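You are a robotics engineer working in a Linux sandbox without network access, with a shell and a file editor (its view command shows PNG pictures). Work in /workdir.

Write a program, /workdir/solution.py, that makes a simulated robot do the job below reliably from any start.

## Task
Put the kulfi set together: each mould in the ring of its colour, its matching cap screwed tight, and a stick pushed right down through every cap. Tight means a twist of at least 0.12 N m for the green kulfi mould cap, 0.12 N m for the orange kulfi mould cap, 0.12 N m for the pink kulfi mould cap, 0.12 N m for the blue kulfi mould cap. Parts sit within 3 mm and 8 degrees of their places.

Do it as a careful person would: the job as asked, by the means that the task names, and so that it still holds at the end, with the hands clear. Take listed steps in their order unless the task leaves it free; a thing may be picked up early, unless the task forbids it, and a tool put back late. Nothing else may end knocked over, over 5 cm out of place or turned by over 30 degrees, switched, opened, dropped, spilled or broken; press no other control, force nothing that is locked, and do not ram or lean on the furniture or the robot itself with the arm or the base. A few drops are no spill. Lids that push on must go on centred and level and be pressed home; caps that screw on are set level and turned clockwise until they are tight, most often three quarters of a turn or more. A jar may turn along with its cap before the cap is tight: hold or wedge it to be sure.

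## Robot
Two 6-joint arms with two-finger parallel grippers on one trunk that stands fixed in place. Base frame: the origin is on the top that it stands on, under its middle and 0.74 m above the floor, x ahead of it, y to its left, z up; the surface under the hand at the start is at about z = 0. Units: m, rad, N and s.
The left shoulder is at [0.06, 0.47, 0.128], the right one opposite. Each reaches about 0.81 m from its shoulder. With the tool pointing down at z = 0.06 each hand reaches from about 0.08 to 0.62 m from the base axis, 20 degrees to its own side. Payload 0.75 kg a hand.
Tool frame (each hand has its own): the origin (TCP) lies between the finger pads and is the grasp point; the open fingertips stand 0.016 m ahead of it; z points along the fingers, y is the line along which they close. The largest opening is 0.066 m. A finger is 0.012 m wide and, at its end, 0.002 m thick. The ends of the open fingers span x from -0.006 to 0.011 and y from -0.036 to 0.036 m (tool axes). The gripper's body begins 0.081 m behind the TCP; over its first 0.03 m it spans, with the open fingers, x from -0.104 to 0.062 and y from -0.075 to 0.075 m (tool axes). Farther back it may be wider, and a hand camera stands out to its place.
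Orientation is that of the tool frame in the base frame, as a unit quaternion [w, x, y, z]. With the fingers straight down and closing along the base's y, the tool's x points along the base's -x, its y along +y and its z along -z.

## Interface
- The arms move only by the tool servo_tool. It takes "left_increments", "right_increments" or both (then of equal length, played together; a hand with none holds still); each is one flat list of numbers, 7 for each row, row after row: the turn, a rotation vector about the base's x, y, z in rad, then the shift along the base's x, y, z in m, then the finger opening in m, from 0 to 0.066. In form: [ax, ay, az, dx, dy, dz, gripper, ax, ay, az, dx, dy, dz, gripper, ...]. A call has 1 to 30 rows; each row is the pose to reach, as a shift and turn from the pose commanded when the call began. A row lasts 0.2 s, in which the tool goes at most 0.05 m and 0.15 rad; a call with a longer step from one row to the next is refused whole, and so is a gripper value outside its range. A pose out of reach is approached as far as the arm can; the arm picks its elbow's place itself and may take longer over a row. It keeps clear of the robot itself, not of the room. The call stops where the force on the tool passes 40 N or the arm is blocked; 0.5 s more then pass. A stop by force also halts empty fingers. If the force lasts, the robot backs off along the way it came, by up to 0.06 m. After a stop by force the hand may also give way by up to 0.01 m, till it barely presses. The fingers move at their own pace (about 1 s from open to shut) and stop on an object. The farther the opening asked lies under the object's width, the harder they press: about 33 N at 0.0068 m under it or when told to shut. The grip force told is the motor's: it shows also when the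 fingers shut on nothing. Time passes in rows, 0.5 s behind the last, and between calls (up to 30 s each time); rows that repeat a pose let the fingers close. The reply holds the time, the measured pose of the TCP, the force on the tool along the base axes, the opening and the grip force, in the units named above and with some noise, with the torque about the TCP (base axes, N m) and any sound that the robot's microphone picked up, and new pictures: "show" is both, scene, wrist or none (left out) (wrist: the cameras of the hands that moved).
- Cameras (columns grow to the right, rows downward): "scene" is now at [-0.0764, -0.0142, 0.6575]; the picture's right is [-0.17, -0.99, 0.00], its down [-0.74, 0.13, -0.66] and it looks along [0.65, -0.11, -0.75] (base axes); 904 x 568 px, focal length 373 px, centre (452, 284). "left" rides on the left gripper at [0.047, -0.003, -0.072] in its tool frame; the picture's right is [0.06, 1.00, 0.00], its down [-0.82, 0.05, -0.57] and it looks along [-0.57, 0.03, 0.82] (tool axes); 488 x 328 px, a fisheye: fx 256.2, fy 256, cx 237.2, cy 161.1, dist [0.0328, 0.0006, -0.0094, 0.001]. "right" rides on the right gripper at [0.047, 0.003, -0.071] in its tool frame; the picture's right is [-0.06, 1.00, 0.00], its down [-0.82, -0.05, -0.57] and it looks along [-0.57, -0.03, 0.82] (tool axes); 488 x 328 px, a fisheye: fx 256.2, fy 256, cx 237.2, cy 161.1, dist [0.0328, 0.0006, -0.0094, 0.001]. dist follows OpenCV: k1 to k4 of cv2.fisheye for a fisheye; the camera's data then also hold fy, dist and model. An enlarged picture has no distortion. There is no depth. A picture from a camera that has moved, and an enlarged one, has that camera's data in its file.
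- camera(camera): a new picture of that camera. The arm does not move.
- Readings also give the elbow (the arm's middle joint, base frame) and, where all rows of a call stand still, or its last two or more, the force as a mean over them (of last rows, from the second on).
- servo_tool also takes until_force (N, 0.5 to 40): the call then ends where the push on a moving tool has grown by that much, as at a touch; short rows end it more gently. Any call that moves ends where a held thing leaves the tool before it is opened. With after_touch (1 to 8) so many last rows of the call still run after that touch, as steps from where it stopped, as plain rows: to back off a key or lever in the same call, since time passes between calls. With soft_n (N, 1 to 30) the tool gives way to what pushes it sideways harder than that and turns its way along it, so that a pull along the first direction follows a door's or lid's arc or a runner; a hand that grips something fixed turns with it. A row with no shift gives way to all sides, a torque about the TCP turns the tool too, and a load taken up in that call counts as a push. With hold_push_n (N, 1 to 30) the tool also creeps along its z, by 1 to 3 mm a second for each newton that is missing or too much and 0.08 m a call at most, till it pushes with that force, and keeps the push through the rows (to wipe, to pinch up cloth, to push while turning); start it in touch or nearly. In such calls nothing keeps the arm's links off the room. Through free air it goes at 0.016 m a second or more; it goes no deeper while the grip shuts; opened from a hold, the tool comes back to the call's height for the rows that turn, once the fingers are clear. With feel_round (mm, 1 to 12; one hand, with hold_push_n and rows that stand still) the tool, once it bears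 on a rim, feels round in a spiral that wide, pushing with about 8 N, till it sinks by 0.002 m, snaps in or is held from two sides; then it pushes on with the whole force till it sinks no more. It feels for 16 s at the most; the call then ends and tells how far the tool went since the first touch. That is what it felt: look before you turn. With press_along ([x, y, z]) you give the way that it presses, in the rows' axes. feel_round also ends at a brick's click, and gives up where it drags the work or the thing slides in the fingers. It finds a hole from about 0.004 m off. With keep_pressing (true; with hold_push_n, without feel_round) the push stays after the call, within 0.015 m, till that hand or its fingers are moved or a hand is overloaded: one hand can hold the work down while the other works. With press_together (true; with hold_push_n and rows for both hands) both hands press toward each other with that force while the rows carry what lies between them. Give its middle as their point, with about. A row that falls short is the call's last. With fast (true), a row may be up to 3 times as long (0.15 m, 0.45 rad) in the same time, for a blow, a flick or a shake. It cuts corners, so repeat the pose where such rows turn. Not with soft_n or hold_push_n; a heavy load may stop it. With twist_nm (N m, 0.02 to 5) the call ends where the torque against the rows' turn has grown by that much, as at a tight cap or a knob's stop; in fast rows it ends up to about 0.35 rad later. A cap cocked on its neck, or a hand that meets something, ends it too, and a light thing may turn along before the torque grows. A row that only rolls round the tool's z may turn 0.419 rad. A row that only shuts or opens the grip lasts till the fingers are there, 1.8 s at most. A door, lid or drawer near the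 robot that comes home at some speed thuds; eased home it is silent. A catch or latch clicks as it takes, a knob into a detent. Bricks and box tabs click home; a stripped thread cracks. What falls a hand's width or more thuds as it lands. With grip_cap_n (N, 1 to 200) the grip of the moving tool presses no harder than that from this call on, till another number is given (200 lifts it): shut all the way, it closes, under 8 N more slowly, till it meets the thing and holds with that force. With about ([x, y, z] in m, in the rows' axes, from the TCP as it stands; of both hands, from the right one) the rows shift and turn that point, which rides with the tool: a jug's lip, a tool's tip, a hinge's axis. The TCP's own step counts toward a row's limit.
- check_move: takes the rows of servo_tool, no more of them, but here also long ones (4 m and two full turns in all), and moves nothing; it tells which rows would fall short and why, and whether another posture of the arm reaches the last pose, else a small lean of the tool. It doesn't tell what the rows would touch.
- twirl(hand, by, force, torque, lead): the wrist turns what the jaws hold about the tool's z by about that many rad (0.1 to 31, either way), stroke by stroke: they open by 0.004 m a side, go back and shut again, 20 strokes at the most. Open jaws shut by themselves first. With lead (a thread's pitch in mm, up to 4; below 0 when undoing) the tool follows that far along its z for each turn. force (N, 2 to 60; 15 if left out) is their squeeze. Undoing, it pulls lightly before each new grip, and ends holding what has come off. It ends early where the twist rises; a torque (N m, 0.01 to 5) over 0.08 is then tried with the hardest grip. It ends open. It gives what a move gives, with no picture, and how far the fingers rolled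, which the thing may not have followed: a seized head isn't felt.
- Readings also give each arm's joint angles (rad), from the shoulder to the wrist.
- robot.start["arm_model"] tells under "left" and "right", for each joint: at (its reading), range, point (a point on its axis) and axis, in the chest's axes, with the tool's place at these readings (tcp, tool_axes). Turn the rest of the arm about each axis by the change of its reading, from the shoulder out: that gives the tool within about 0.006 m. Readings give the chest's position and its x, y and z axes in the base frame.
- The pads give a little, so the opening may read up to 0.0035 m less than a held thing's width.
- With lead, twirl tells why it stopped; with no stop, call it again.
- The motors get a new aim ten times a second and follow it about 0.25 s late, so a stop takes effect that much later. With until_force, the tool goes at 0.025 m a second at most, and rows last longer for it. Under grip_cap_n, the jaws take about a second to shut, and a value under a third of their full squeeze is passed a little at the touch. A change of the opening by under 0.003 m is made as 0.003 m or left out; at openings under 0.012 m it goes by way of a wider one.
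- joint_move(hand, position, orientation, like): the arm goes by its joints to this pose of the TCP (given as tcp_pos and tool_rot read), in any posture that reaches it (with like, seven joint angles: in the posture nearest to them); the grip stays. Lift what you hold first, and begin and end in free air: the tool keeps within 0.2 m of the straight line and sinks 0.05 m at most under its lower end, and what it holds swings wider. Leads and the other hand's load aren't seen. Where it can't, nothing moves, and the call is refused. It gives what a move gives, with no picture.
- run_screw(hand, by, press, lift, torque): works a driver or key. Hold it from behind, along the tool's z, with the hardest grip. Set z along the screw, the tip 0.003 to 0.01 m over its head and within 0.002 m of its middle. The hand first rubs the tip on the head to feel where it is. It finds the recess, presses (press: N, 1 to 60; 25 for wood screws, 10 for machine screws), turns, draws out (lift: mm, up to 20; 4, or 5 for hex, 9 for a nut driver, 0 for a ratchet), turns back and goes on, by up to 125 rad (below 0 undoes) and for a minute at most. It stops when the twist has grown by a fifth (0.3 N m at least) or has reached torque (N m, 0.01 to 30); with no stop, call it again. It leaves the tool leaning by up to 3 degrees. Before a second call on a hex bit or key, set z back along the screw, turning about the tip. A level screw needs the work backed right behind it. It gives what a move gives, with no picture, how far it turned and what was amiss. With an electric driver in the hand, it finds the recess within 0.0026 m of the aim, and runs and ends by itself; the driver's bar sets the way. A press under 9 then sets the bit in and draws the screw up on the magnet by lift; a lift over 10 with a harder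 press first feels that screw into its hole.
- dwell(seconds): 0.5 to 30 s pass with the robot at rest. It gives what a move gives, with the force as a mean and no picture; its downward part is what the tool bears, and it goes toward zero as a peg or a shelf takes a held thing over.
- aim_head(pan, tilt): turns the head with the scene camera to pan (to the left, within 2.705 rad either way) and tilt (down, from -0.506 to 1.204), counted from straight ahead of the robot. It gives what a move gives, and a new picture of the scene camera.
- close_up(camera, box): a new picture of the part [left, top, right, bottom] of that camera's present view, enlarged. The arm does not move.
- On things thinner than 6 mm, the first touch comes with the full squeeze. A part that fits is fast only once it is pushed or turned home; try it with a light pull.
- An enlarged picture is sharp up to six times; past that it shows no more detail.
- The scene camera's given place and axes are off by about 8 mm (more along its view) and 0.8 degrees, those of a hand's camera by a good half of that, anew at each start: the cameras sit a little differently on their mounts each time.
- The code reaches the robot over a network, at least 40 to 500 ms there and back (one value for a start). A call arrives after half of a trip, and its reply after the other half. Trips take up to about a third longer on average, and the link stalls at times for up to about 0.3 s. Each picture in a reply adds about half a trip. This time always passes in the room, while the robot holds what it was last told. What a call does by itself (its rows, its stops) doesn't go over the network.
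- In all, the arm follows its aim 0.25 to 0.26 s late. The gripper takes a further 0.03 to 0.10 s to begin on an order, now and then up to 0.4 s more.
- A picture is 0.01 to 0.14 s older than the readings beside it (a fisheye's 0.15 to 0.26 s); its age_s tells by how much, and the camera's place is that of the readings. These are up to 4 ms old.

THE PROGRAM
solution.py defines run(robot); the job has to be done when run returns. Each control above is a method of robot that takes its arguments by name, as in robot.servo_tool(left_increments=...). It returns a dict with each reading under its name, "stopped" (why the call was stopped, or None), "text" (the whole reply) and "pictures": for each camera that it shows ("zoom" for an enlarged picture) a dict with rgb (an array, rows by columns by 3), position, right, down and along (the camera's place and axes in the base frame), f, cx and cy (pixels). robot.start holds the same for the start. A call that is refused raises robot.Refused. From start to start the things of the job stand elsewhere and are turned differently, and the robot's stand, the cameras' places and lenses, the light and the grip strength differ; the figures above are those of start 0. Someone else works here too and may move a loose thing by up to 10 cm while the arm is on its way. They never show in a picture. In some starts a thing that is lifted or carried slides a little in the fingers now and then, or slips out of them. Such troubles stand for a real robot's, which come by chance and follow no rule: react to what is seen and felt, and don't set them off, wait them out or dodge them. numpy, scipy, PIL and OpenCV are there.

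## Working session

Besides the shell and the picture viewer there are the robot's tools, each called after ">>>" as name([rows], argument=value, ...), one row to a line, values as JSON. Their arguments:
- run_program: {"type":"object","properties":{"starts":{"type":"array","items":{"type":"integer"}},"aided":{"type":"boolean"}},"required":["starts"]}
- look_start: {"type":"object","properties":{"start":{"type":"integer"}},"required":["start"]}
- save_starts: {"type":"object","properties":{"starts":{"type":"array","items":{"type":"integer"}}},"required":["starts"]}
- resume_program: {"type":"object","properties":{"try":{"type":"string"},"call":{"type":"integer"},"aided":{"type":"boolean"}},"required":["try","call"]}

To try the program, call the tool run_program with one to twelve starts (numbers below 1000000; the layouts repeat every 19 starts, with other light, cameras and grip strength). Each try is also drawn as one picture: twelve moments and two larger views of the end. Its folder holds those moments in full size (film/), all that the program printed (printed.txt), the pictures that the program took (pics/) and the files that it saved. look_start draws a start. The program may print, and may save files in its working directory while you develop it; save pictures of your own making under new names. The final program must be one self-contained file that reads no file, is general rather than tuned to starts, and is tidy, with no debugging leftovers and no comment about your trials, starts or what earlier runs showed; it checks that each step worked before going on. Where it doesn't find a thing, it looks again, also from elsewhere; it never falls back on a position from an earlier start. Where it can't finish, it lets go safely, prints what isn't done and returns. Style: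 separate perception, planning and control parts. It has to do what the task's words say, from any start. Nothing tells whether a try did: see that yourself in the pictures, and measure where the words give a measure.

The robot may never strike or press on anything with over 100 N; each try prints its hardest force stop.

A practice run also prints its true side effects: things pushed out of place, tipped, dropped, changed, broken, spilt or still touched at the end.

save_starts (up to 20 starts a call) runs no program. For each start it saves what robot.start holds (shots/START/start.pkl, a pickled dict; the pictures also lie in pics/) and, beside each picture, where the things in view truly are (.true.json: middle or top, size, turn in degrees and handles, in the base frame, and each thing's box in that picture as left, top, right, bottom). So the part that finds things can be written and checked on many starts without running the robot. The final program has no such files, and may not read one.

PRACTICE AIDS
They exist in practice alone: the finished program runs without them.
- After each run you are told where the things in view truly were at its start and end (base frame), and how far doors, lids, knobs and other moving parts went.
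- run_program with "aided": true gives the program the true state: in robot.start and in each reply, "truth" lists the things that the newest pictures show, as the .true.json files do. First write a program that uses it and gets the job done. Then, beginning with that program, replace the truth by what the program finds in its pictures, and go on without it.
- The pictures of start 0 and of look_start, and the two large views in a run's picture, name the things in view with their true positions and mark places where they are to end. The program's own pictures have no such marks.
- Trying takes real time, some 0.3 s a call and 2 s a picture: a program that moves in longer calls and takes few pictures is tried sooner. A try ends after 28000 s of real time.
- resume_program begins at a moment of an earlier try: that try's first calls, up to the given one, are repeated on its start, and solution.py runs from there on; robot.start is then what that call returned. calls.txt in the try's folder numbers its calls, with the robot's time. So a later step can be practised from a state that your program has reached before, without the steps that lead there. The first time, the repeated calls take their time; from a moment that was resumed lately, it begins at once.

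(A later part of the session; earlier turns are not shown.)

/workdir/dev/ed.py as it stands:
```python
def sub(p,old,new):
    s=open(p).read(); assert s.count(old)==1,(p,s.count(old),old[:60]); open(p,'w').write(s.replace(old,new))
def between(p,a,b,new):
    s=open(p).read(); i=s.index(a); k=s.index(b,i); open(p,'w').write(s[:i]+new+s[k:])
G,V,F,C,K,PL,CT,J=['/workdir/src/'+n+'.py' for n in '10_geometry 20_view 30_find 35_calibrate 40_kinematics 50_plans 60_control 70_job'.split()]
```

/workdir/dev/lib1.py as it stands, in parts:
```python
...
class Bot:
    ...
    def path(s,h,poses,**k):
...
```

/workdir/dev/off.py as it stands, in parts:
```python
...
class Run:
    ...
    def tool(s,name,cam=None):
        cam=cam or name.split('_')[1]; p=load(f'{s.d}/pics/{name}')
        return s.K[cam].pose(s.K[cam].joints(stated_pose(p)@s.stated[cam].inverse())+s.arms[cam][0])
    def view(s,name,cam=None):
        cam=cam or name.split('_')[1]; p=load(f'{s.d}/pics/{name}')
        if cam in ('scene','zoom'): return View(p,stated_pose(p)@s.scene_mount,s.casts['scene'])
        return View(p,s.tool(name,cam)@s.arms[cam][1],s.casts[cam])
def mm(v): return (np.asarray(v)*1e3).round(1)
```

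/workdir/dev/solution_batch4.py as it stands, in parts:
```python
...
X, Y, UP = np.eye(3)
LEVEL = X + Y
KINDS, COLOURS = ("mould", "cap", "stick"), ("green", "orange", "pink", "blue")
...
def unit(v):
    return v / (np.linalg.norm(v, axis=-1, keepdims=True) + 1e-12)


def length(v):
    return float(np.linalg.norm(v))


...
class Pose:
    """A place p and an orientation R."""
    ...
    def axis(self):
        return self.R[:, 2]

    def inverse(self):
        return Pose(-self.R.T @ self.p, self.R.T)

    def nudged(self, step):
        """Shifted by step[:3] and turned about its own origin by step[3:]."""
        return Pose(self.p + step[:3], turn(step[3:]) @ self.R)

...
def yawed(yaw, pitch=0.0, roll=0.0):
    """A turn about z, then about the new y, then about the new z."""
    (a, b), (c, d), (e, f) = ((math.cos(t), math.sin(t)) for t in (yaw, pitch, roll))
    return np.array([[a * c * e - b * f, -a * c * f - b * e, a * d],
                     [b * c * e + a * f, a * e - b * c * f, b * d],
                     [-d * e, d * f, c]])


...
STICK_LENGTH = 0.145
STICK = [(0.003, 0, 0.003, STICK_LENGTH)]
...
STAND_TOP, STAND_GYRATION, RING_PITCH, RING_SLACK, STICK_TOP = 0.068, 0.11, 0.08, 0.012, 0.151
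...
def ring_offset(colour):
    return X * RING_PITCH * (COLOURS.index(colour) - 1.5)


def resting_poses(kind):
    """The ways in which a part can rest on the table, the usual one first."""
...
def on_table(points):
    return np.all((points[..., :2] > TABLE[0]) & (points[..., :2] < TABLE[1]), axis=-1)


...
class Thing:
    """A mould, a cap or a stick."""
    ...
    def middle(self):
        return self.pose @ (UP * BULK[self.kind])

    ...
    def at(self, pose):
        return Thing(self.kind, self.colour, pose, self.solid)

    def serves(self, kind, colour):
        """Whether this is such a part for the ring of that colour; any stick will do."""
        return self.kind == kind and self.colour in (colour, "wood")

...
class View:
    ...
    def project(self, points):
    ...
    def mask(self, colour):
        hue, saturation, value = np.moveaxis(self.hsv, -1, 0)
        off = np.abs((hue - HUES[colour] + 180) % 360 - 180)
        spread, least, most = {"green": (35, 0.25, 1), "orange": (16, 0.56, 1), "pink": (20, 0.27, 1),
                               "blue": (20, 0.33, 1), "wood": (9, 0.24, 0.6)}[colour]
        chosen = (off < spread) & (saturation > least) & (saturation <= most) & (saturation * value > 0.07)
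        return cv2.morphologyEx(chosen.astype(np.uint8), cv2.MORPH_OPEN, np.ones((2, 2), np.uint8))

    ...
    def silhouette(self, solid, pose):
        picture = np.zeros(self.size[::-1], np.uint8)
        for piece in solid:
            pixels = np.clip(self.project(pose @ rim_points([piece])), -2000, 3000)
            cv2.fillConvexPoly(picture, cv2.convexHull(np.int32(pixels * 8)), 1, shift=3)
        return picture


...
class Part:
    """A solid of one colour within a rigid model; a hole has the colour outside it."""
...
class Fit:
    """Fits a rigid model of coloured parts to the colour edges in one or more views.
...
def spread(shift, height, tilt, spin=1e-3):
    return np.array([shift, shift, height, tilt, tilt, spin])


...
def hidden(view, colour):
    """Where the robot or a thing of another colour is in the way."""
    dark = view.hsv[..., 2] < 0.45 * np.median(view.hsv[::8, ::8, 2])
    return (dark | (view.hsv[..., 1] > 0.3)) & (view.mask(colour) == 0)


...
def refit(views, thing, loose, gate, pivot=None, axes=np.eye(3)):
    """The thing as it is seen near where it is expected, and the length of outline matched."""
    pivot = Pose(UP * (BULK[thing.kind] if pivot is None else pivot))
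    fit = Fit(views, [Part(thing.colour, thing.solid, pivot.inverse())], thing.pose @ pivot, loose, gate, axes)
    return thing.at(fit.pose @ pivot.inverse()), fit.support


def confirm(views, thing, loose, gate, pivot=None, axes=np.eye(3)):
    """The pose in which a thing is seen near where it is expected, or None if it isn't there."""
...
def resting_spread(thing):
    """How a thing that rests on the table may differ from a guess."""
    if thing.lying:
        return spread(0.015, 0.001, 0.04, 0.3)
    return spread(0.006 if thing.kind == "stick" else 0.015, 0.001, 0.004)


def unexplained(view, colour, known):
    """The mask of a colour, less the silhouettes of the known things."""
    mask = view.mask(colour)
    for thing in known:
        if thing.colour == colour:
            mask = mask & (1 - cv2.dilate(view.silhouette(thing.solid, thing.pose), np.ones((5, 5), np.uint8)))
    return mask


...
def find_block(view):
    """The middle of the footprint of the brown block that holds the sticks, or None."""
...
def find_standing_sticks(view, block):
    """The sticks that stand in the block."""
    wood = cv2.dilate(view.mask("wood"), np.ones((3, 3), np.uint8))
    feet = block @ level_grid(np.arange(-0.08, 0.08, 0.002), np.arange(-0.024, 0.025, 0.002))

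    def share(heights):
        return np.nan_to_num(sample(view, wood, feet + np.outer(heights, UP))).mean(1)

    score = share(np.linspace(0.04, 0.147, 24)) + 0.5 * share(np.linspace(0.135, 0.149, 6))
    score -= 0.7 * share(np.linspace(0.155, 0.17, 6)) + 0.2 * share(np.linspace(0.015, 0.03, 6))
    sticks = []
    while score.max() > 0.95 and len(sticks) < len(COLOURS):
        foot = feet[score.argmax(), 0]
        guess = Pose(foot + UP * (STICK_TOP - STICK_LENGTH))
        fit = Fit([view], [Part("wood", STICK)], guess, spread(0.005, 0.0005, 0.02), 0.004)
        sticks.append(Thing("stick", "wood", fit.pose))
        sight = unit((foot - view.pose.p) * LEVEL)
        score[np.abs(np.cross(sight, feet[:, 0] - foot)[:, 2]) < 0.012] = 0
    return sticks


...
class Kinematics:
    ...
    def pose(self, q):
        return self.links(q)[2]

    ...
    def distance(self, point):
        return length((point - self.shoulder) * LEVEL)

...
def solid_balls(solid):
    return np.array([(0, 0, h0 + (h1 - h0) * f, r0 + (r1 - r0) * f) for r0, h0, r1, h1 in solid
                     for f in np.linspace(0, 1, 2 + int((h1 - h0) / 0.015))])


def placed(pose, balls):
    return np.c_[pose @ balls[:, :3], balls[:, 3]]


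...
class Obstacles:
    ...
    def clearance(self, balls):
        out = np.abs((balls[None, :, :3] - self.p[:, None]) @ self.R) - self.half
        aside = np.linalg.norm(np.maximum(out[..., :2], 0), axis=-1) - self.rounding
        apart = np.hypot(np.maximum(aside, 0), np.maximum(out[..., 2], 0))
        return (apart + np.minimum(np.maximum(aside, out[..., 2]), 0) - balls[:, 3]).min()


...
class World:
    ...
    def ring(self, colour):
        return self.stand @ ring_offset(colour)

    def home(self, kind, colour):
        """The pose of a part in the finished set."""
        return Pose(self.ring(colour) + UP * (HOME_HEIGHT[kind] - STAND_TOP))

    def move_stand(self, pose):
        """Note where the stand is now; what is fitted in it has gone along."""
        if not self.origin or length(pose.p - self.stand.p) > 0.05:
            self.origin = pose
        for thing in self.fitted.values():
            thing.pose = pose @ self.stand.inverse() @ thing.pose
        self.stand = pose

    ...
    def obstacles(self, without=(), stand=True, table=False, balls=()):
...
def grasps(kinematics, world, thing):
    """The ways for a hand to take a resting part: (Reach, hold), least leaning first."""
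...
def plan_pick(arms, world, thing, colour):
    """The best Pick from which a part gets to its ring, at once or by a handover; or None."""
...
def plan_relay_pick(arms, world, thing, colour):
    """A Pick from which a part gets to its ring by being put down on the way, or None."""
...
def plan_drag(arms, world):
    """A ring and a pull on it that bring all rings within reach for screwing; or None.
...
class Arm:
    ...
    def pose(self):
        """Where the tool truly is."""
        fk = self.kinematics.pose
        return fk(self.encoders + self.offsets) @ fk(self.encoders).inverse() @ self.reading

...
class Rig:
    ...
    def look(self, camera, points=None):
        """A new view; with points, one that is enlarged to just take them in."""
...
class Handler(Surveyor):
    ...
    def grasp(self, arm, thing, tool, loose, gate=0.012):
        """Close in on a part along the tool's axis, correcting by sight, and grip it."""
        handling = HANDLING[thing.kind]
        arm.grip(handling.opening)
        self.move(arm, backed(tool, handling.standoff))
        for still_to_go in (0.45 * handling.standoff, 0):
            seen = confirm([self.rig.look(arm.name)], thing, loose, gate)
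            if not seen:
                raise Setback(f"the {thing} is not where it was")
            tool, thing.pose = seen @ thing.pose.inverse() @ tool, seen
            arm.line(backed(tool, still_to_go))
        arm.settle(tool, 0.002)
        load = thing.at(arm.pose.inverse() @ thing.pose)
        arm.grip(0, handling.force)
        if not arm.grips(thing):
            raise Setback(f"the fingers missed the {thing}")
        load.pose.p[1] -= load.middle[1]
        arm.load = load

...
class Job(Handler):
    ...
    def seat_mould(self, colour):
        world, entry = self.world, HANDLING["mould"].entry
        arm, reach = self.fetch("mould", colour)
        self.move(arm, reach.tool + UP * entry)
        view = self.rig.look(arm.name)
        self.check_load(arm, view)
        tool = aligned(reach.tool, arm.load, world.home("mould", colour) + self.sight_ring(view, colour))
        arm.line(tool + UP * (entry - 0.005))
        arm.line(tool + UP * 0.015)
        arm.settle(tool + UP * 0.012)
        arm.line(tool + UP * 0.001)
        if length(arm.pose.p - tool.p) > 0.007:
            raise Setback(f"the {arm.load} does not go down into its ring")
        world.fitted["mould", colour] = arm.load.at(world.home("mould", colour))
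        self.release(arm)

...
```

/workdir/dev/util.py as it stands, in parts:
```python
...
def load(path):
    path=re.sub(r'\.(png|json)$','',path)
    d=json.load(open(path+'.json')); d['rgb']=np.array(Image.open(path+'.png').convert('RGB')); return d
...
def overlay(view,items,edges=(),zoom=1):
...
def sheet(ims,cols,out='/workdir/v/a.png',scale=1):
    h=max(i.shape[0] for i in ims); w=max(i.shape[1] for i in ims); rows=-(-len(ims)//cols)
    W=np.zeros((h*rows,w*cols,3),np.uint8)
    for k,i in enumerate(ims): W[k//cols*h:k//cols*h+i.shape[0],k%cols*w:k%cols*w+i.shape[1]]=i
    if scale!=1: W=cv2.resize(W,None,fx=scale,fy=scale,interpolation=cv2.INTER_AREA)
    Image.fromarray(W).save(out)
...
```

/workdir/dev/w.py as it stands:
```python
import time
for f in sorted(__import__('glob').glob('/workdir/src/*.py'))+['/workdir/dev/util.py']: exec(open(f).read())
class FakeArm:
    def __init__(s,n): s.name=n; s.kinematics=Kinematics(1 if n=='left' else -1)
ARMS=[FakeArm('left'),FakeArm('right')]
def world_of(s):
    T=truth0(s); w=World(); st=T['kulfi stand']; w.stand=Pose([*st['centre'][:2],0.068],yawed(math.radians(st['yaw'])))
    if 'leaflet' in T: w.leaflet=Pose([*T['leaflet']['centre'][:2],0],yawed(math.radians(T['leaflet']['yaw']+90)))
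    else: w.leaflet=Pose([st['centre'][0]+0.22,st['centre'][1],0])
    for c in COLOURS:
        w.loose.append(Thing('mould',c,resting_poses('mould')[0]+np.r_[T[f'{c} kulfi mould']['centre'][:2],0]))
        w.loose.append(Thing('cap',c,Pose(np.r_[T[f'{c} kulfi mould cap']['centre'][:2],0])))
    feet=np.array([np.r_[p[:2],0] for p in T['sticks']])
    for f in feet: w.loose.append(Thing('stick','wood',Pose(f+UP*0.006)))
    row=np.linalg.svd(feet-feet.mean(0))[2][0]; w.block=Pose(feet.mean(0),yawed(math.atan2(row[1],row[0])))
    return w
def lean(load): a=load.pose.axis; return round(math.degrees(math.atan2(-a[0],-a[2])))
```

View /workdir/v/a.png

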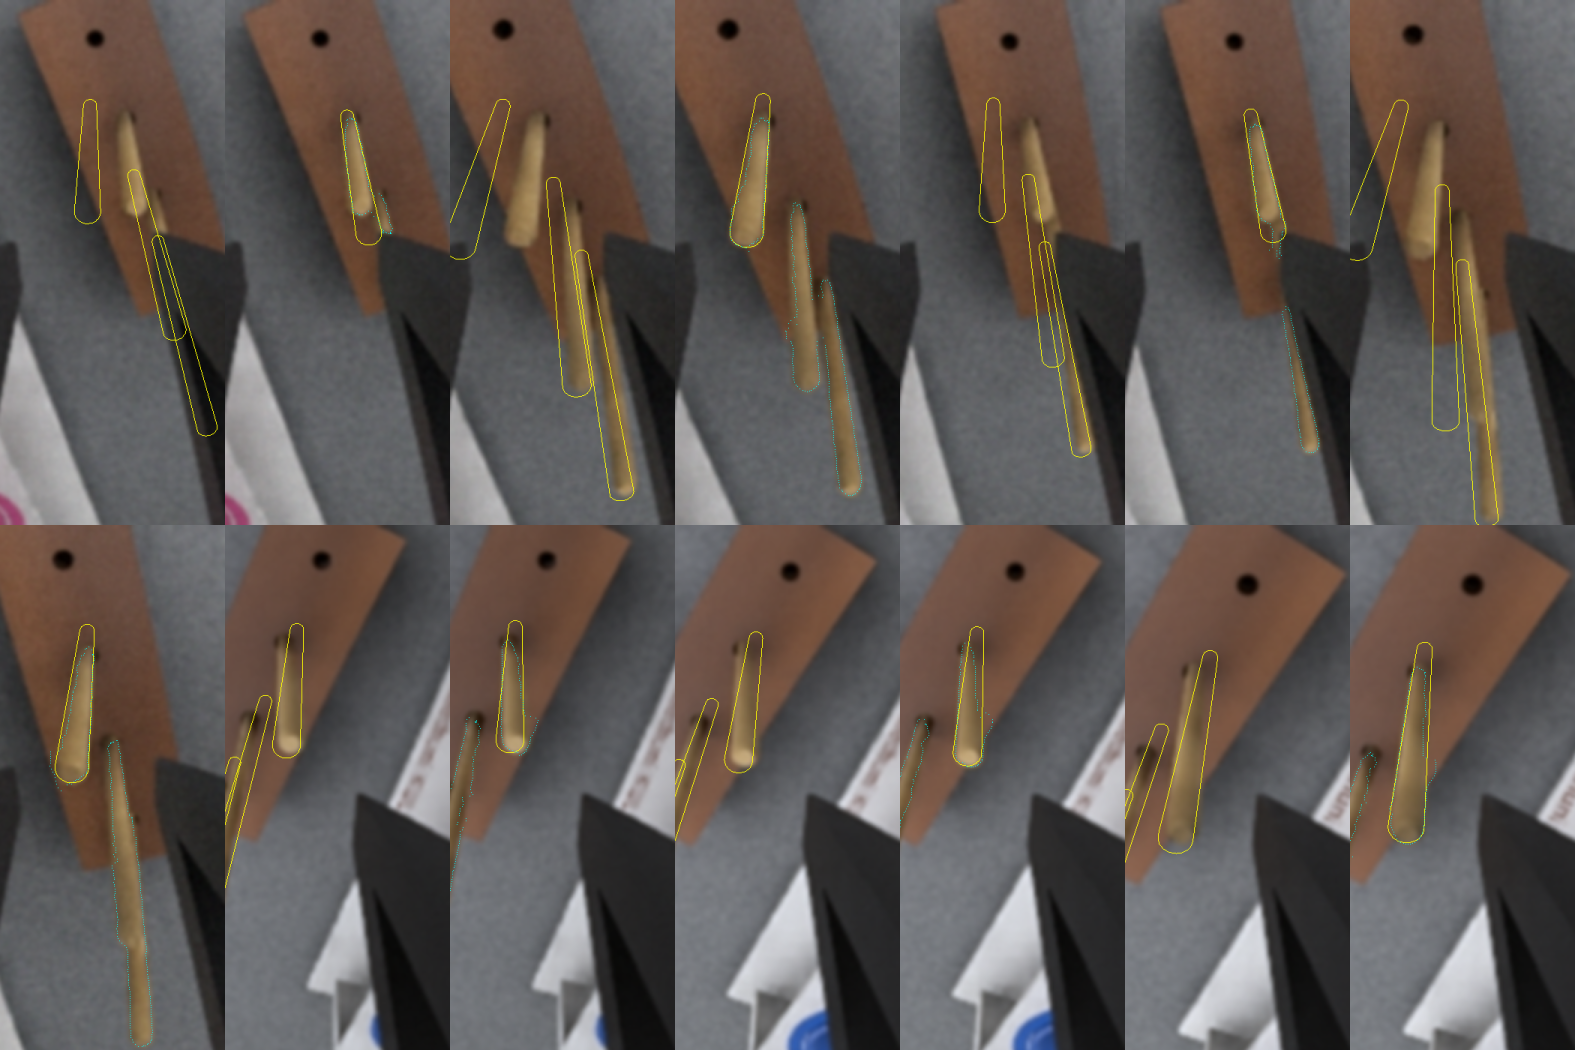

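```bash
cd /workdir; cat > dev/k5.py <<'E'
exec(open('/workdir/dev/off.py').read())
r=Run('runs/030_start115'); K=r.K['right']
q=np.array([1.351,0.126,1.723,0.002,1.257,0.264]); T=K.pose(q+r.arms['right'][0]); print('grip',mm(T.p),mm(T@[0.0025,0,0.008]),np.degrees(r.arms['right'][0]).round(1))
for l in ('705_right','708_right','723_right','726_right'): print(l,mm(r.tool(l).p),r.tool(l).axis)
for head,looks in (('701_scene',('705_right','708_right')),('718_scene',('723_right','726_right'))):
  for start in ([0.1526,-0.1069],[0.142,-0.098],[0.147,-0.103],[0.137,-0.09],[0.146,-0.088]):
    t=Thing('stick','wood',Pose([*start,0.006])); out=[]
    for l in looks:
        t,sup=refit([r.view(l)],t,resting_spread(t),0.012); out.append((mm(t.pose@(UP*0.125)).tolist(),round(float(sup),3)))
    print(start,out)
E
python dev/k5.py; grep -h "see stick" -B0 runs/028_*/printed.txt | wc -l
```

```text
grip [145.8 -94.1 138.7] [144.5 -96.1 130.7] [-1.  -0.6  0.2  1.4  1.6 -1.7]
705_right [ 153.5 -104.4  195. ] [ 0.0013  0.0043 -1.    ]
708_right [144.2 -93.2 165.3] [-0.0051  0.0107 -0.9999]
723_right [ 151.1 -112.   195. ] [ 0.018   0.0258 -0.9995]
726_right [ 139.8 -100.6  164.2] [ 0.0044  0.0278 -0.9996]
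[0.1526, -0.1069] [([144.0, -95.4, 131.0], 0.056), ([141.6, -102.7, 130.6], 0.063)]
[0.142, -0.098] [([144.1, -95.0, 131.0], 0.057), ([146.0, -96.4, 131.0], 0.061)]
[0.147, -0.103] [([144.0, -95.3, 131.0], 0.056), ([141.6, -102.6, 130.6], 0.063)]
[0.137, -0.09] [([144.3, -94.6, 131.0], 0.057), ([141.6, -102.6, 130.5], 0.064)]
[0.146, -0.088] [([144.4, -94.3, 131.0], 0.058), ([146.0, -96.4, 131.0], 0.061)]
[0.1526, -0.1069] [([141.1, -100.4, 130.3], 0.072), ([139.2, -108.5, 130.2], 0.05)]
[0.142, -0.098] [([141.3, -99.4, 130.4], 0.073), ([139.1, -108.6, 130.3], 0.05)]
[0.147, -0.103] [([141.3, -99.5, 130.5], 0.072), ([139.1, -108.6, 130.4], 0.05)]
[0.137, -0.09] [([143.1, -92.1, 131.4], 0.08), ([136.2, -99.2, 131.3], 0.019)]
[0.146, -0.088] [([143.1, -92.1, 131.4], 0.08), ([136.1, -99.6, 131.3], 0.019)]
413
```

```bash
cd /workdir; cat > dev/k6.py <<'E'
# collect stick grasp looks from the clean batch 4: (run, head, look1, look2)
exec(open('/workdir/dev/off.py').read())
out=[]
for d in sorted(glob.glob('runs/030_*')):
    r=Run(d); names=[os.path.basename(f)[:-4] for f in r.files]
    for i,n in enumerate(names[:-3]):
        if 'scene' in n and names[i+1].split('_')[1] in ('left','right') and i>20:
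            T=r.tool(names[i+1])
            if T.p[0]<0.27 and abs(T.p[1])<0.25 and 0.185<T.p[2]<0.2 and T.axis[2]<-0.9:
                out.append((d,n,[m for m in names[i+1:i+3] if m.split('_')[1]==names[i+1].split('_')[1]]))
pickle.dump(out,open('/tmp/sticklooks.pkl','wb')); print(len(out))
E
time python dev/k6.py
cat > dev/k7.py <<'E'
exec(open('/workdir/dev/off.py').read())
def short(v,t,s): return t.at(t.pose+unit((v.pose.p-t.middle)*LEVEL)*s)
R={}
res={s:[] for s in (0,0.004,0.007,0.01)}; heads=[]
for d,head,looks in pickle.load(open('/tmp/sticklooks.pkl','rb')):
    r=R.setdefault(d,None) or Run(d); R[d]=r
    v=r.view(head); S=find_standing_sticks(v,find_block(v)); T=r.tool(looks[-1])
    t=min(S,key=lambda s:length((s.pose@(UP*0.125)-(T@(UP*0.035)))))
    line=f'{d[-8:]} {head} '
    for l in looks:
        v=r.view(l); ref=t
        for _ in range(2): ref=refit([v],short(v,ref,0.005),resting_spread(t),0.012)[0]
        line+=str(mm((ref.pose@(UP*0.125)-t.pose@(UP*0.125))@T.R)[:2])
        for s in res:
            e=[length(refit([v],short(v,ref.at(ref.pose+T.R[:,0]*a+T.R[:,1]*b),s),resting_spread(t),0.012)[0].pose@(UP*0.125)-ref.pose@(UP*0.125)) for a in (-0.008,-0.004,0,0.004,0.008) for b in (-0.005,0.005)]
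            res[s].append(e); line+=f' {sum(x>0.002 for x in e)}'
        line+=' | '
    print(line,flush=True)
for s in res: print(s,(np.array(res[s])>0.002).mean(0).round(2),(np.array(res[s])>0.004).mean())
E
time python dev/k7.py
```

```text
49
start114 629_scene [ 1.4 -0. ] 0 0 0 0 | [1.6 0.1] 0 0 0 0 | 
start114 663_scene [1.1 0.8] 0 0 0 0 | [-0.3  1.1] 0 0 0 0 | 
start114 697_scene [-0.4  1.2] 3 2 2 2 | [-1.   1.2] 0 0 0 0 | 
start114 733_scene [-0.1 -0.1] 2 0 0 0 | [-0.5  0.4] 3 1 0 0 | 
start115 663_scene [-0.1  1.1] 0 0 0 0 | [0.3 1.6] 0 0 0 0 | 
start115 701_scene [-7.5 13. ] 8 6 3 3 | [ 1.3 11.7] 0 0 0 0 | 
start115 718_scene [-7.8 13.1] 6 5 2 1 | [-0.4 12. ] 0 0 0 0 | 
start115 753_scene [-0.3 -0.7] 0 0 0 0 | [ 0.8 -0.4] 0 0 0 0 | 
start115 786_scene [-0.   0.3] 2 2 2 2 | [0.5 0.8] 2 0 0 0 | 
start116 664_scene [-0.6  0.1] 0 0 0 0 | [-0.2  0.6] 0 0 0 0 | 
start116 704_scene [-0.3  0.4] 2 2 2 2 | [0.  0.8] 3 3 3 4 | 
start116 737_scene [0.7 0. ] 0 0 0 0 | [-1.1  0.1] 10 10 10 10 | 
start116 778_scene [0.4 0.5] 4 2 0 0 | [-0.5  0.6] 10 10 10 10 | 
start117 652_scene [1.1 0.6] 0 0 0 0 | [-0.2  1.3] 0 1 2 2 | 
start117 688_scene [ 1.3 -0.7] 4 3 2 2 | [-0.1 -1. ] 3 3 3 4 | 
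start117 744_scene [2.5 0.3] 0 0 0 0 | [ 2.3 -0.2] 0 0 0 0 | 
start117 780_scene [ 0.5 -0.8] 2 0 0 0 | [ 2.5 -0.7] 3 1 0 0 | 
start120 689_scene [0.7 0.9] 0 0 0 0 | [0.6 0.9] 0 0 0 0 | 
start120 724_scene [0.7 1.7] 0 0 0 0 | [0.6 1.7] 4 3 2 1 | 
start120 758_scene [0.6 0.5] 3 2 1 0 | [0.2 0.1] 0 0 0 0 | 
start120 792_scene [-0.2  0.1] 8 6 4 4 | [-0.9 -0. ] 4 4 2 2 | 
start121 637_scene [-0.1  2.3] 0 0 0 0 | [-1.9  2.7] 0 0 0 0 | 
start121 671_scene [3.3 0.7] 2 2 1 2 | [2.7 0.5] 2 2 3 4 | 
start121 708_scene [1.7 0.8] 0 0 0 0 | [2.  0.4] 0 0 0 0 | 
start121 745_scene [2.5 1.1] 3 1 0 0 | [2.6 0.8] 3 1 0 0 | 
start124 657_scene [ 1.7 -0.3] 2 1 1 0 | [ 1.  -0.5] 1 0 0 0 | 
start124 696_scene [0.8 0.3] 0 0 0 0 | [0.8 0.2] 0 0 0 0 | 
start124 728_scene [1.  0.3] 0 0 0 0 | [0.8 0.1] 0 0 0 0 | 
start124 767_scene [ 0.9 -0.3] 3 1 0 0 | [ 0.4 -0.2] 3 1 0 0 | 
start126 621_scene [ 0.9 -0.4] 0 0 0 0 | [ 0.7 -0.9] 0 0 0 0 | 
start126 658_scene [ 0.5 -0.4] 0 0 0 0 | 
start126 669_scene [2.3 0.3] 1 0 0 0 | [3.  0.2] 0 0 0 0 | 
start126 704_scene [0.  0.5] 2 1 1 0 | [-1.1  0.3] 0 0 0 0 | 
start126 739_scene [-0.1  0.7] 3 2 0 0 | [0.4 0.6] 3 2 0 0 | 
start129 675_scene [0.9 0.7] 2 2 2 1 | [0.3 0.6] 2 2 3 3 | 
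start129 718_scene [0.1 0.6] 1 0 0 0 | [-0.6  0.2] 0 0 0 0 | 
start129 751_scene [0.5 0.3] 0 0 0 0 | [-0.4  0.4] 8 7 6 5 | 
start129 785_scene [ 0.2 -0.1] 4 2 0 0 | [-0.1 -0.2] 4 2 0 0 | 
start130 660_scene [-0.7  0.9] 0 0 0 0 | [-2.   1.1] 0 1 1 2 | 
start130 696_scene [2.7 0.9] 5 4 4 3 | [0.8 0.5] 3 3 3 5 | 
start130 731_scene [1.5 1.7] 0 0 0 0 | [2.3 1.5] 0 0 0 0 | 
start130 773_scene [1.1 1.1] 4 2 0 0 | [0.8 0.6] 10 10 10 9 | 
start131 644_scene [ 1.5 -0.4] 0 0 0 0 | [ 0.8 -0.5] 0 1 2 2 | 
start131 681_scene [ 1.8 -0.5] 3 2 2 2 | [ 1.2 -0.4] 3 2 3 3 | 
start131 719_scene [0.9 0.3] 0 0 0 0 | [1.7 0.3] 0 0 0 0 | 
start131 754_scene [ 0.6 -0.2] 3 1 0 0 | [ 2.1 -0.3] 3 1 0 0 | 
start132 527_scene [0.3 1. ] 0 0 0 0 | [-0.7  1.2] 0 0 0 0 | 
start132 564_scene [1.9 1. ] 0 0 0 0 | [0.8 1. ] 0 0 0 0 | 
start132 603_scene [1.4 0.6] 0 0 0 0 | [1.2 0.4] 10 10 10 9 | 
0 [0.36 0.3  0.25 0.13 0.08 0.07 0.1  0.09 0.24 0.22] 0.06391752577319587
0.004 [0.26 0.16 0.08 0.08 0.08 0.05 0.09 0.09 0.26 0.2 ] 0.026804123711340205
0.007 [0.09 0.08 0.06 0.05 0.06 0.05 0.1  0.11 0.25 0.19] 0.01134020618556701
0.01 [0.06 0.07 0.06 0.06 0.06 0.07 0.11 0.1  0.24 0.18] 0.01752577319587629
real	0m34.656s
user	0m34.203s
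sys	0m0.808s

real	0m54.022s
user	0m53.700s
sys	0m0.532s
```

```bash
cd /workdir; cat > dev/k8.py <<'E'
exec(open('/workdir/dev/off.py').read())
r=Run('runs/030_start115'); ims=[]
for n in ('663_scene','701_scene','718_scene'):
    v=r.view(n); b=find_block(v); S=find_standing_sticks(v,b); print(mm(b.p),[mm(b.inverse()@s.pose.p)[:2] for s in S])
    im=overlay(v,[(t.solid,t.pose) for t in S],edges=['wood'],zoom=5); c=np.int32(v.project(b.p+UP*0.04)*5); ims.append(im[c[1]-250:c[1]+150,c[0]-240:c[0]+280])
    m=cv2.resize(v.mask('wood')*255,None,fx=5,fy=5,interpolation=0); ims.append(np.dstack([m]*3)[c[1]-250:c[1]+150,c[0]-240:c[0]+280])
sheet(ims[::2]+ims[1::2],3)
E
python dev/k8.py
```

```text
[144.  -80.3   0. ] [array([51.7, -3.9]), array([-23.9, -12.6]), array([-59.4,  -3.3]), array([15. , -5.7])]
[144.2 -80.4   0. ] [array([52.1, -5.1]), array([-24.1, -13.3]), array([15.1, -5.5])]
[143.7 -84.5   0. ] [array([16.5, -5.7]), array([-23.6, -13.3]), array([53.9, -5. ])]
```

View /workdir/v/a.png

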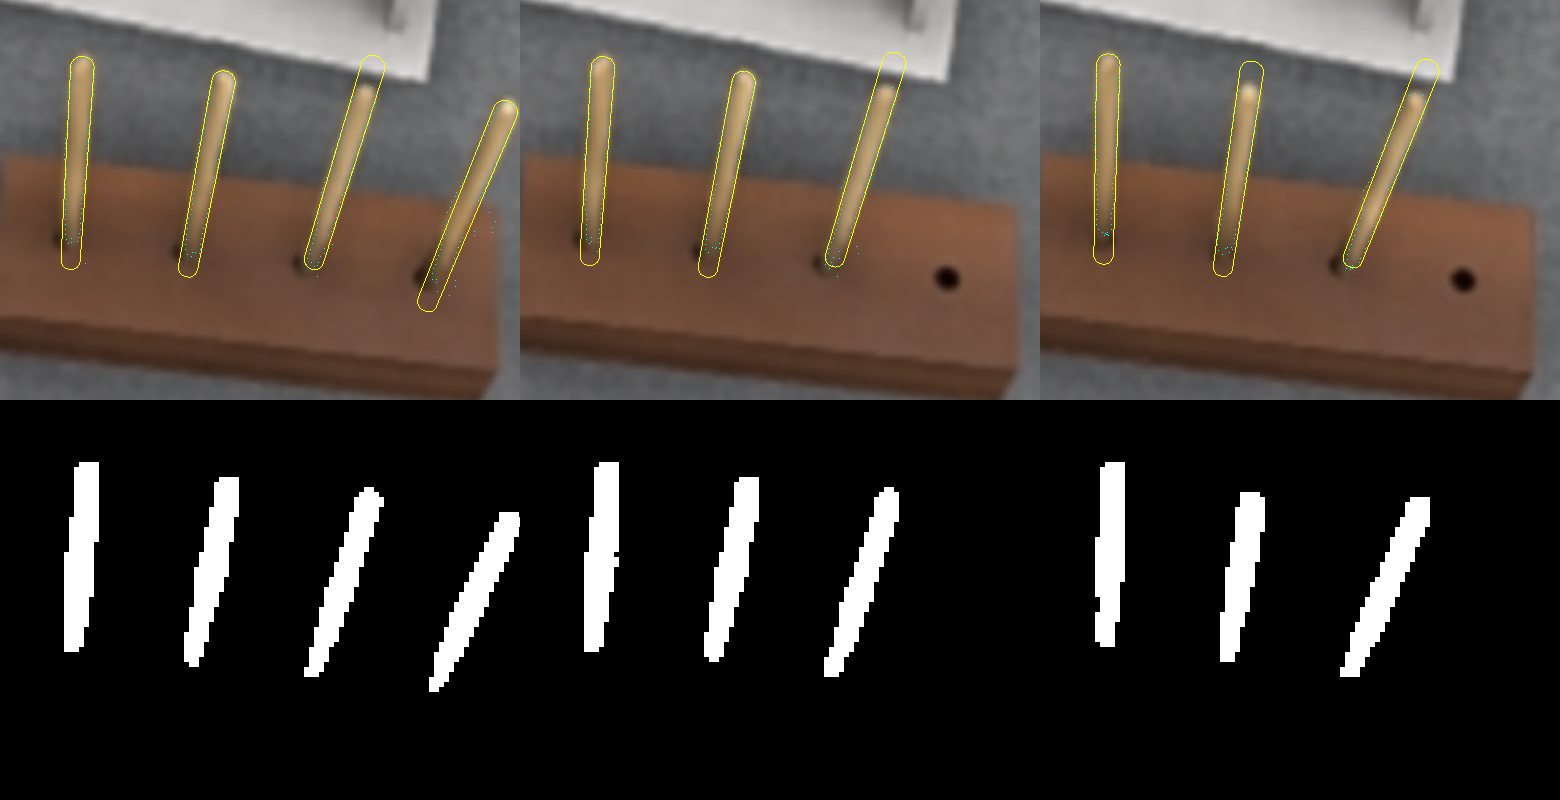

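```bash
cd /workdir; python - <<'E'
exec(open('dev/ed.py').read())
sub(F,'''def unexplained(view, colour, known):''','''def short_of_top(view, thing):
    """The guess to fit from: a fit draws a standing stick's outline out to its top, but not back to it."""
    if thing.kind != "stick" or thing.lying:
        return thing
    return thing.at(thing.pose + unit((view.pose.p - thing.middle) * LEVEL) * 0.007)


def unexplained(view, colour, known):''')
sub(F,'''        guess = Pose(foot + UP * (STICK_TOP - STICK_LENGTH))
        fit = Fit([view], [Part("wood", STICK)], guess, spread(0.005, 0.0005, 0.02), 0.004)
        sticks.append(Thing("stick", "wood", fit.pose))
''','''        guess = short_of_top(view, Thing("stick", "wood", Pose(foot + UP * (STICK_TOP - STICK_LENGTH))))
        sticks.append(refit([view], guess, spread(0.008, 0.0005, 0.02), 0.006, pivot=0)[0])
''')
sub(J,'''            seen = confirm([self.rig.look(arm.name)], thing, loose, gate)
''','''            view = self.rig.look(arm.name)
            seen = confirm([view], short_of_top(view, thing), loose, gate)
''')
E
cat > dev/k9.py <<'E'
exec(open('/workdir/dev/off.py').read())
R={}; E=[];S_=[]
for d,head,looks in pickle.load(open('/tmp/sticklooks.pkl','rb')):
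    r=R.setdefault(d,None) or Run(d); R[d]=r
    v=r.view(head); S=find_standing_sticks(v,find_block(v)); T=r.tool(looks[-1])
    t0=t=min(S,key=lambda s:length((s.pose@(UP*0.125)-(T@(UP*0.035))))); row=[]
    for l in looks:
        v=r.view(l); ok=confirm([v],short_of_top(v,t),resting_spread(t),0.012)
        s,sup=refit([v],short_of_top(v,t),resting_spread(t),0.012); sil=v.silhouette(s.solid,s.pose)>0
        S_.append((sup,np.count_nonzero(sil&(v.mask('wood')>0))/np.count_nonzero(sil&~hidden(v,'wood'))))
        row+=list(mm((s.pose@(UP*0.125)-t.pose@(UP*0.125))@T.R)[:2]); t=s
        if not ok: print('NO',d,l)
    if max(map(abs,row))>2.6: print(d,head,row)
    if len(row)==4: E.append(row)
print(np.percentile(E,[0,10,50,90,100],axis=0)); print(np.percentile(S_,[0,5,10,50],axis=0))
E
python dev/k9.py
```

```text
runs/030_start115 701_scene [np.float64(-4.9), np.float64(3.4), np.float64(6.0), np.float64(-1.1)]
runs/030_start115 718_scene [np.float64(-4.1), np.float64(3.1), np.float64(4.7), np.float64(-0.8)]
runs/030_start121 671_scene [np.float64(3.5), np.float64(0.6), np.float64(-0.4), np.float64(-0.2)]
NO runs/030_start126 662_left
runs/030_start126 658_scene [np.float64(7.1), np.float64(-1.8)]
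runs/030_start130 696_scene [np.float64(3.2), np.float64(0.9), np.float64(-2.0), np.float64(-0.5)]
[[-4.9  -0.9  -2.   -1.1 ]
 [ 0.   -0.4  -1.23 -0.5 ]
 [ 1.    0.4  -0.5  -0.1 ]
 [ 2.13  1.19  0.73  0.5 ]
 [ 3.5   3.4   6.    0.7 ]]
[[0.0211 0.9249]
 [0.0523 0.946 ]
 [0.0551 0.9495]
 [0.0726 0.9884]]
```

```bash
cd /workdir; cat > dev/mc.py <<'E'
# coverage of the planner for dropped things: python mc.py kind n seed
exec(open('/workdir/dev/w.py').read())
def dragged(w):
    w.origin=w.stand
    for _ in range(3):
        dr=plan_drag(ARMS,w)
        if not dr: break
        st=w.stand; step=dr[1]/10
        for i in range(10):
            lever=st.R@ring_offset(dr[0]); spin=np.cross(lever,step)/(STAND_GYRATION**2+lever@lever); st=st.nudged(np.r_[step-np.cross(spin,lever),spin])
        w.move_stand(st)
    return w
WORLDS={}
def case(kind,rng):
    s=int(rng.integers(19))
    if s not in WORLDS: WORLDS[s]=dragged(world_of(s))
    w=copy.copy(WORLDS[s]); w.loose=list(w.loose); w.fitted={}; c=COLOURS[rng.integers(4)]
    k=kind.rstrip('v^')
    for kk,cc in itertools.product(KINDS,COLOURS):
        t=next(x for x in w.loose if x.serves(kk,cc)); w.loose.remove(t)
        if (kk,cc)==(k,c): break
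        w.fitted[kk,cc]=t.at(w.home(kk,cc))
    obs=w.obstacles()
    while True:
        p=t.middle+(w.ring(c)-t.middle)*rng.uniform(0.2,1)+rng.normal(0,0.08,3); p[2]=0
        rest=resting_poses(k)[{'mould':1,'mouldv':0,'cap^':0,'capv':1,'stick':0}[kind]]
        n=t.at(Pose(p,yawed(rng.uniform(0,6.28)))@rest)
        b=placed(n.pose,solid_balls(n.solid))
        if k=='cap': b=np.array([[*n.middle,0.0257]])
        if on_table(p) and obs.clearance(b)>0: break
    w.loose.append(n); return s,w,n,c,obs.clearance(b)
if __name__=='__main__':
    kind=sys.argv[1]; rng=np.random.default_rng(int(sys.argv[3])); C=Counter()
    for i in range(int(sys.argv[2])):
        s,w,t,c,gap=case(kind,rng); t0=time.time()
        g=any(True for a in ARMS for _ in grasps(a.kinematics,w,t))
        r='nograsp' if not g else 'direct' if plan_pick(ARMS,w,t,c) else 'relay' if plan_relay_pick(ARMS,w,t,c) else 'noway'
        C[r]+=1
        if r in('nograsp','noway'): print(i,s,r,c,t.middle[:2].round(3),'gap %.3f'%gap,'d %.2f'%min(a.kinematics.distance(t.middle) for a in ARMS),'rel stand',(w.stand.inverse()@t.middle)[:2].round(2),'%.0fs'%(time.time()-t0),flush=True)
    print(kind,C)
E
export OMP_NUM_THREADS=1 OPENBLAS_NUM_THREADS=1; (timeout 500 python dev/mc.py mould 60 1 > /tmp/m1; timeout 200 python dev/mc.py stick 40 1 > /tmp/m2) & (timeout 280 python dev/mc.py cap^ 40 1 > /tmp/m3; timeout 280 python dev/mc.py capv 40 1 > /tmp/m4); wait; cat /tmp/m[1-4]
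```

```text
3 5 nograsp orange [0.254 0.329] gap 0.000 d 0.24 rel stand [-0.31 -0.09] 0s
4 5 nograsp blue [ 0.327 -0.2  ] gap 0.007 d 0.38 rel stand [0.2  0.06] 0s
6 7 nograsp green [ 0.624 -0.055] gap 0.009 d 0.70 rel stand [-0.01  0.27] 0s
7 13 nograsp pink [0.394 0.07 ] gap 0.000 d 0.52 rel stand [-0.11  0.09] 0s
10 9 nograsp pink [ 0.421 -0.124] gap 0.002 d 0.50 rel stand [0.   0.08] 0s
14 2 nograsp green [ 0.454 -0.112] gap 0.008 d 0.53 rel stand [0.08 0.09] 0s
15 12 nograsp green [ 0.338 -0.034] gap 0.002 d 0.52 rel stand [0.03 0.09] 0s
17 15 nograsp pink [ 0.443 -0.004] gap 0.007 d 0.60 rel stand [-0.09  0.15] 0s
19 4 nograsp green [ 0.315 -0.114] gap 0.011 d 0.44 rel stand [ 0.02 -0.09] 0s
20 18 nograsp pink [0.216 0.312] gap 0.015 d 0.22 rel stand [-0.37 -0.08] 0s
21 16 nograsp orange [0.397 0.142] gap 0.003 d 0.47 rel stand [-0.2   0.02] 0s
23 4 nograsp pink [0.507 0.067] gap 0.000 d 0.60 rel stand [-0.1   0.15] 0s
26 11 nograsp orange [0.412 0.133] gap 0.039 d 0.49 rel stand [-0.25  0.03] 0s
29 15 nograsp pink [ 0.224 -0.12 ] gap 0.001 d 0.39 rel stand [ 0.03 -0.07] 0s
32 6 nograsp blue [ 0.232 -0.325] gap 0.017 d 0.23 rel stand [-0.21  0.03] 0s
37 0 nograsp blue [ 0.252 -0.063] gap 0.000 d 0.45 rel stand [-0.03  0.07] 0s
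42 6 nograsp green [ 0.263 -0.333] gap 0.007 d 0.25 rel stand [-0.21 -0.  ] 0s
48 12 nograsp green [ 0.338 -0.087] gap 0.000 d 0.47 rel stand [0.09 0.09] 0s
50 1 nograsp orange [ 0.39  -0.023] gap 0.005 d 0.56 rel stand [-0.   -0.08] 0s
56 2 nograsp green [ 0.438 -0.077] gap 0.001 d 0.55 rel stand [0.05 0.07] 0s
58 9 nograsp green [0.457 0.005] gap 0.009 d 0.61 rel stand [-0.13  0.1 ] 0s
mould Counter({'direct': 35, 'nograsp': 21, 'relay': 4})
4 9 nograsp pink [ 0.202 -0.355] gap 0.039 d 0.18 rel stand [ 0.26 -0.11] 0s
5 2 nograsp green [0.269 0.061] gap 0.004 d 0.46 rel stand [-0.07 -0.11] 0s
7 10 nograsp orange [ 0.077 -0.002] gap 0.019 d 0.47 rel stand [-0.12 -0.22] 0s
10 13 nograsp pink [ 0.217 -0.055] gap 0.023 d 0.44 rel stand [-0.04 -0.12] 0s
14 9 nograsp orange [ 0.185 -0.126] gap 0.005 d 0.37 rel stand [ 0.03 -0.16] 0s
15 12 nograsp orange [0.176 0.016] gap 0.003 d 0.47 rel stand [-0.02 -0.07] 0s
18 4 nograsp green [ 0.268 -0.073] gap 0.024 d 0.45 rel stand [-0.03 -0.12] 0s
20 16 nograsp orange [ 0.165 -0.181] gap 0.005 d 0.31 rel stand [ 0.14 -0.19] 0s
26 11 nograsp pink [ 0.097 -0.004] gap 0.008 d 0.47 rel stand [-0.06 -0.26] 0s
27 1 nograsp orange [0.244 0.076] gap 0.014 d 0.43 rel stand [0.05 0.09] 0s
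31 3 nograsp blue [ 0.333 -0.223] gap 0.002 d 0.37 rel stand [ 0.2  -0.02] 0s
stick Counter({'direct': 20, 'nograsp': 11, 'relay': 9})
34 11 nograsp orange [ 0.519 -0.219] gap 0.005 d 0.52 rel stand [0.08 0.19] 0s
35 15 nograsp blue [ 0.192 -0.174] gap 0.009 d 0.32 rel stand [ 0.08 -0.1 ] 0s
38 9 nograsp orange [0.463 0.01 ] gap 0.008 d 0.61 rel stand [-0.14  0.1 ] 0s
cap^ Counter({'direct': 26, 'relay': 11, 'nograsp': 3})
34 11 nograsp orange [ 0.519 -0.219] gap 0.004 d 0.52 rel stand [0.08 0.19] 0s
35 15 nograsp blue [ 0.192 -0.174] gap 0.009 d 0.32 rel stand [ 0.08 -0.1 ] 0s
38 9 nograsp orange [0.463 0.01 ] gap 0.009 d 0.61 rel stand [-0.14  0.1 ] 0s
capv Counter({'relay': 24, 'direct': 13, 'nograsp': 3})
```

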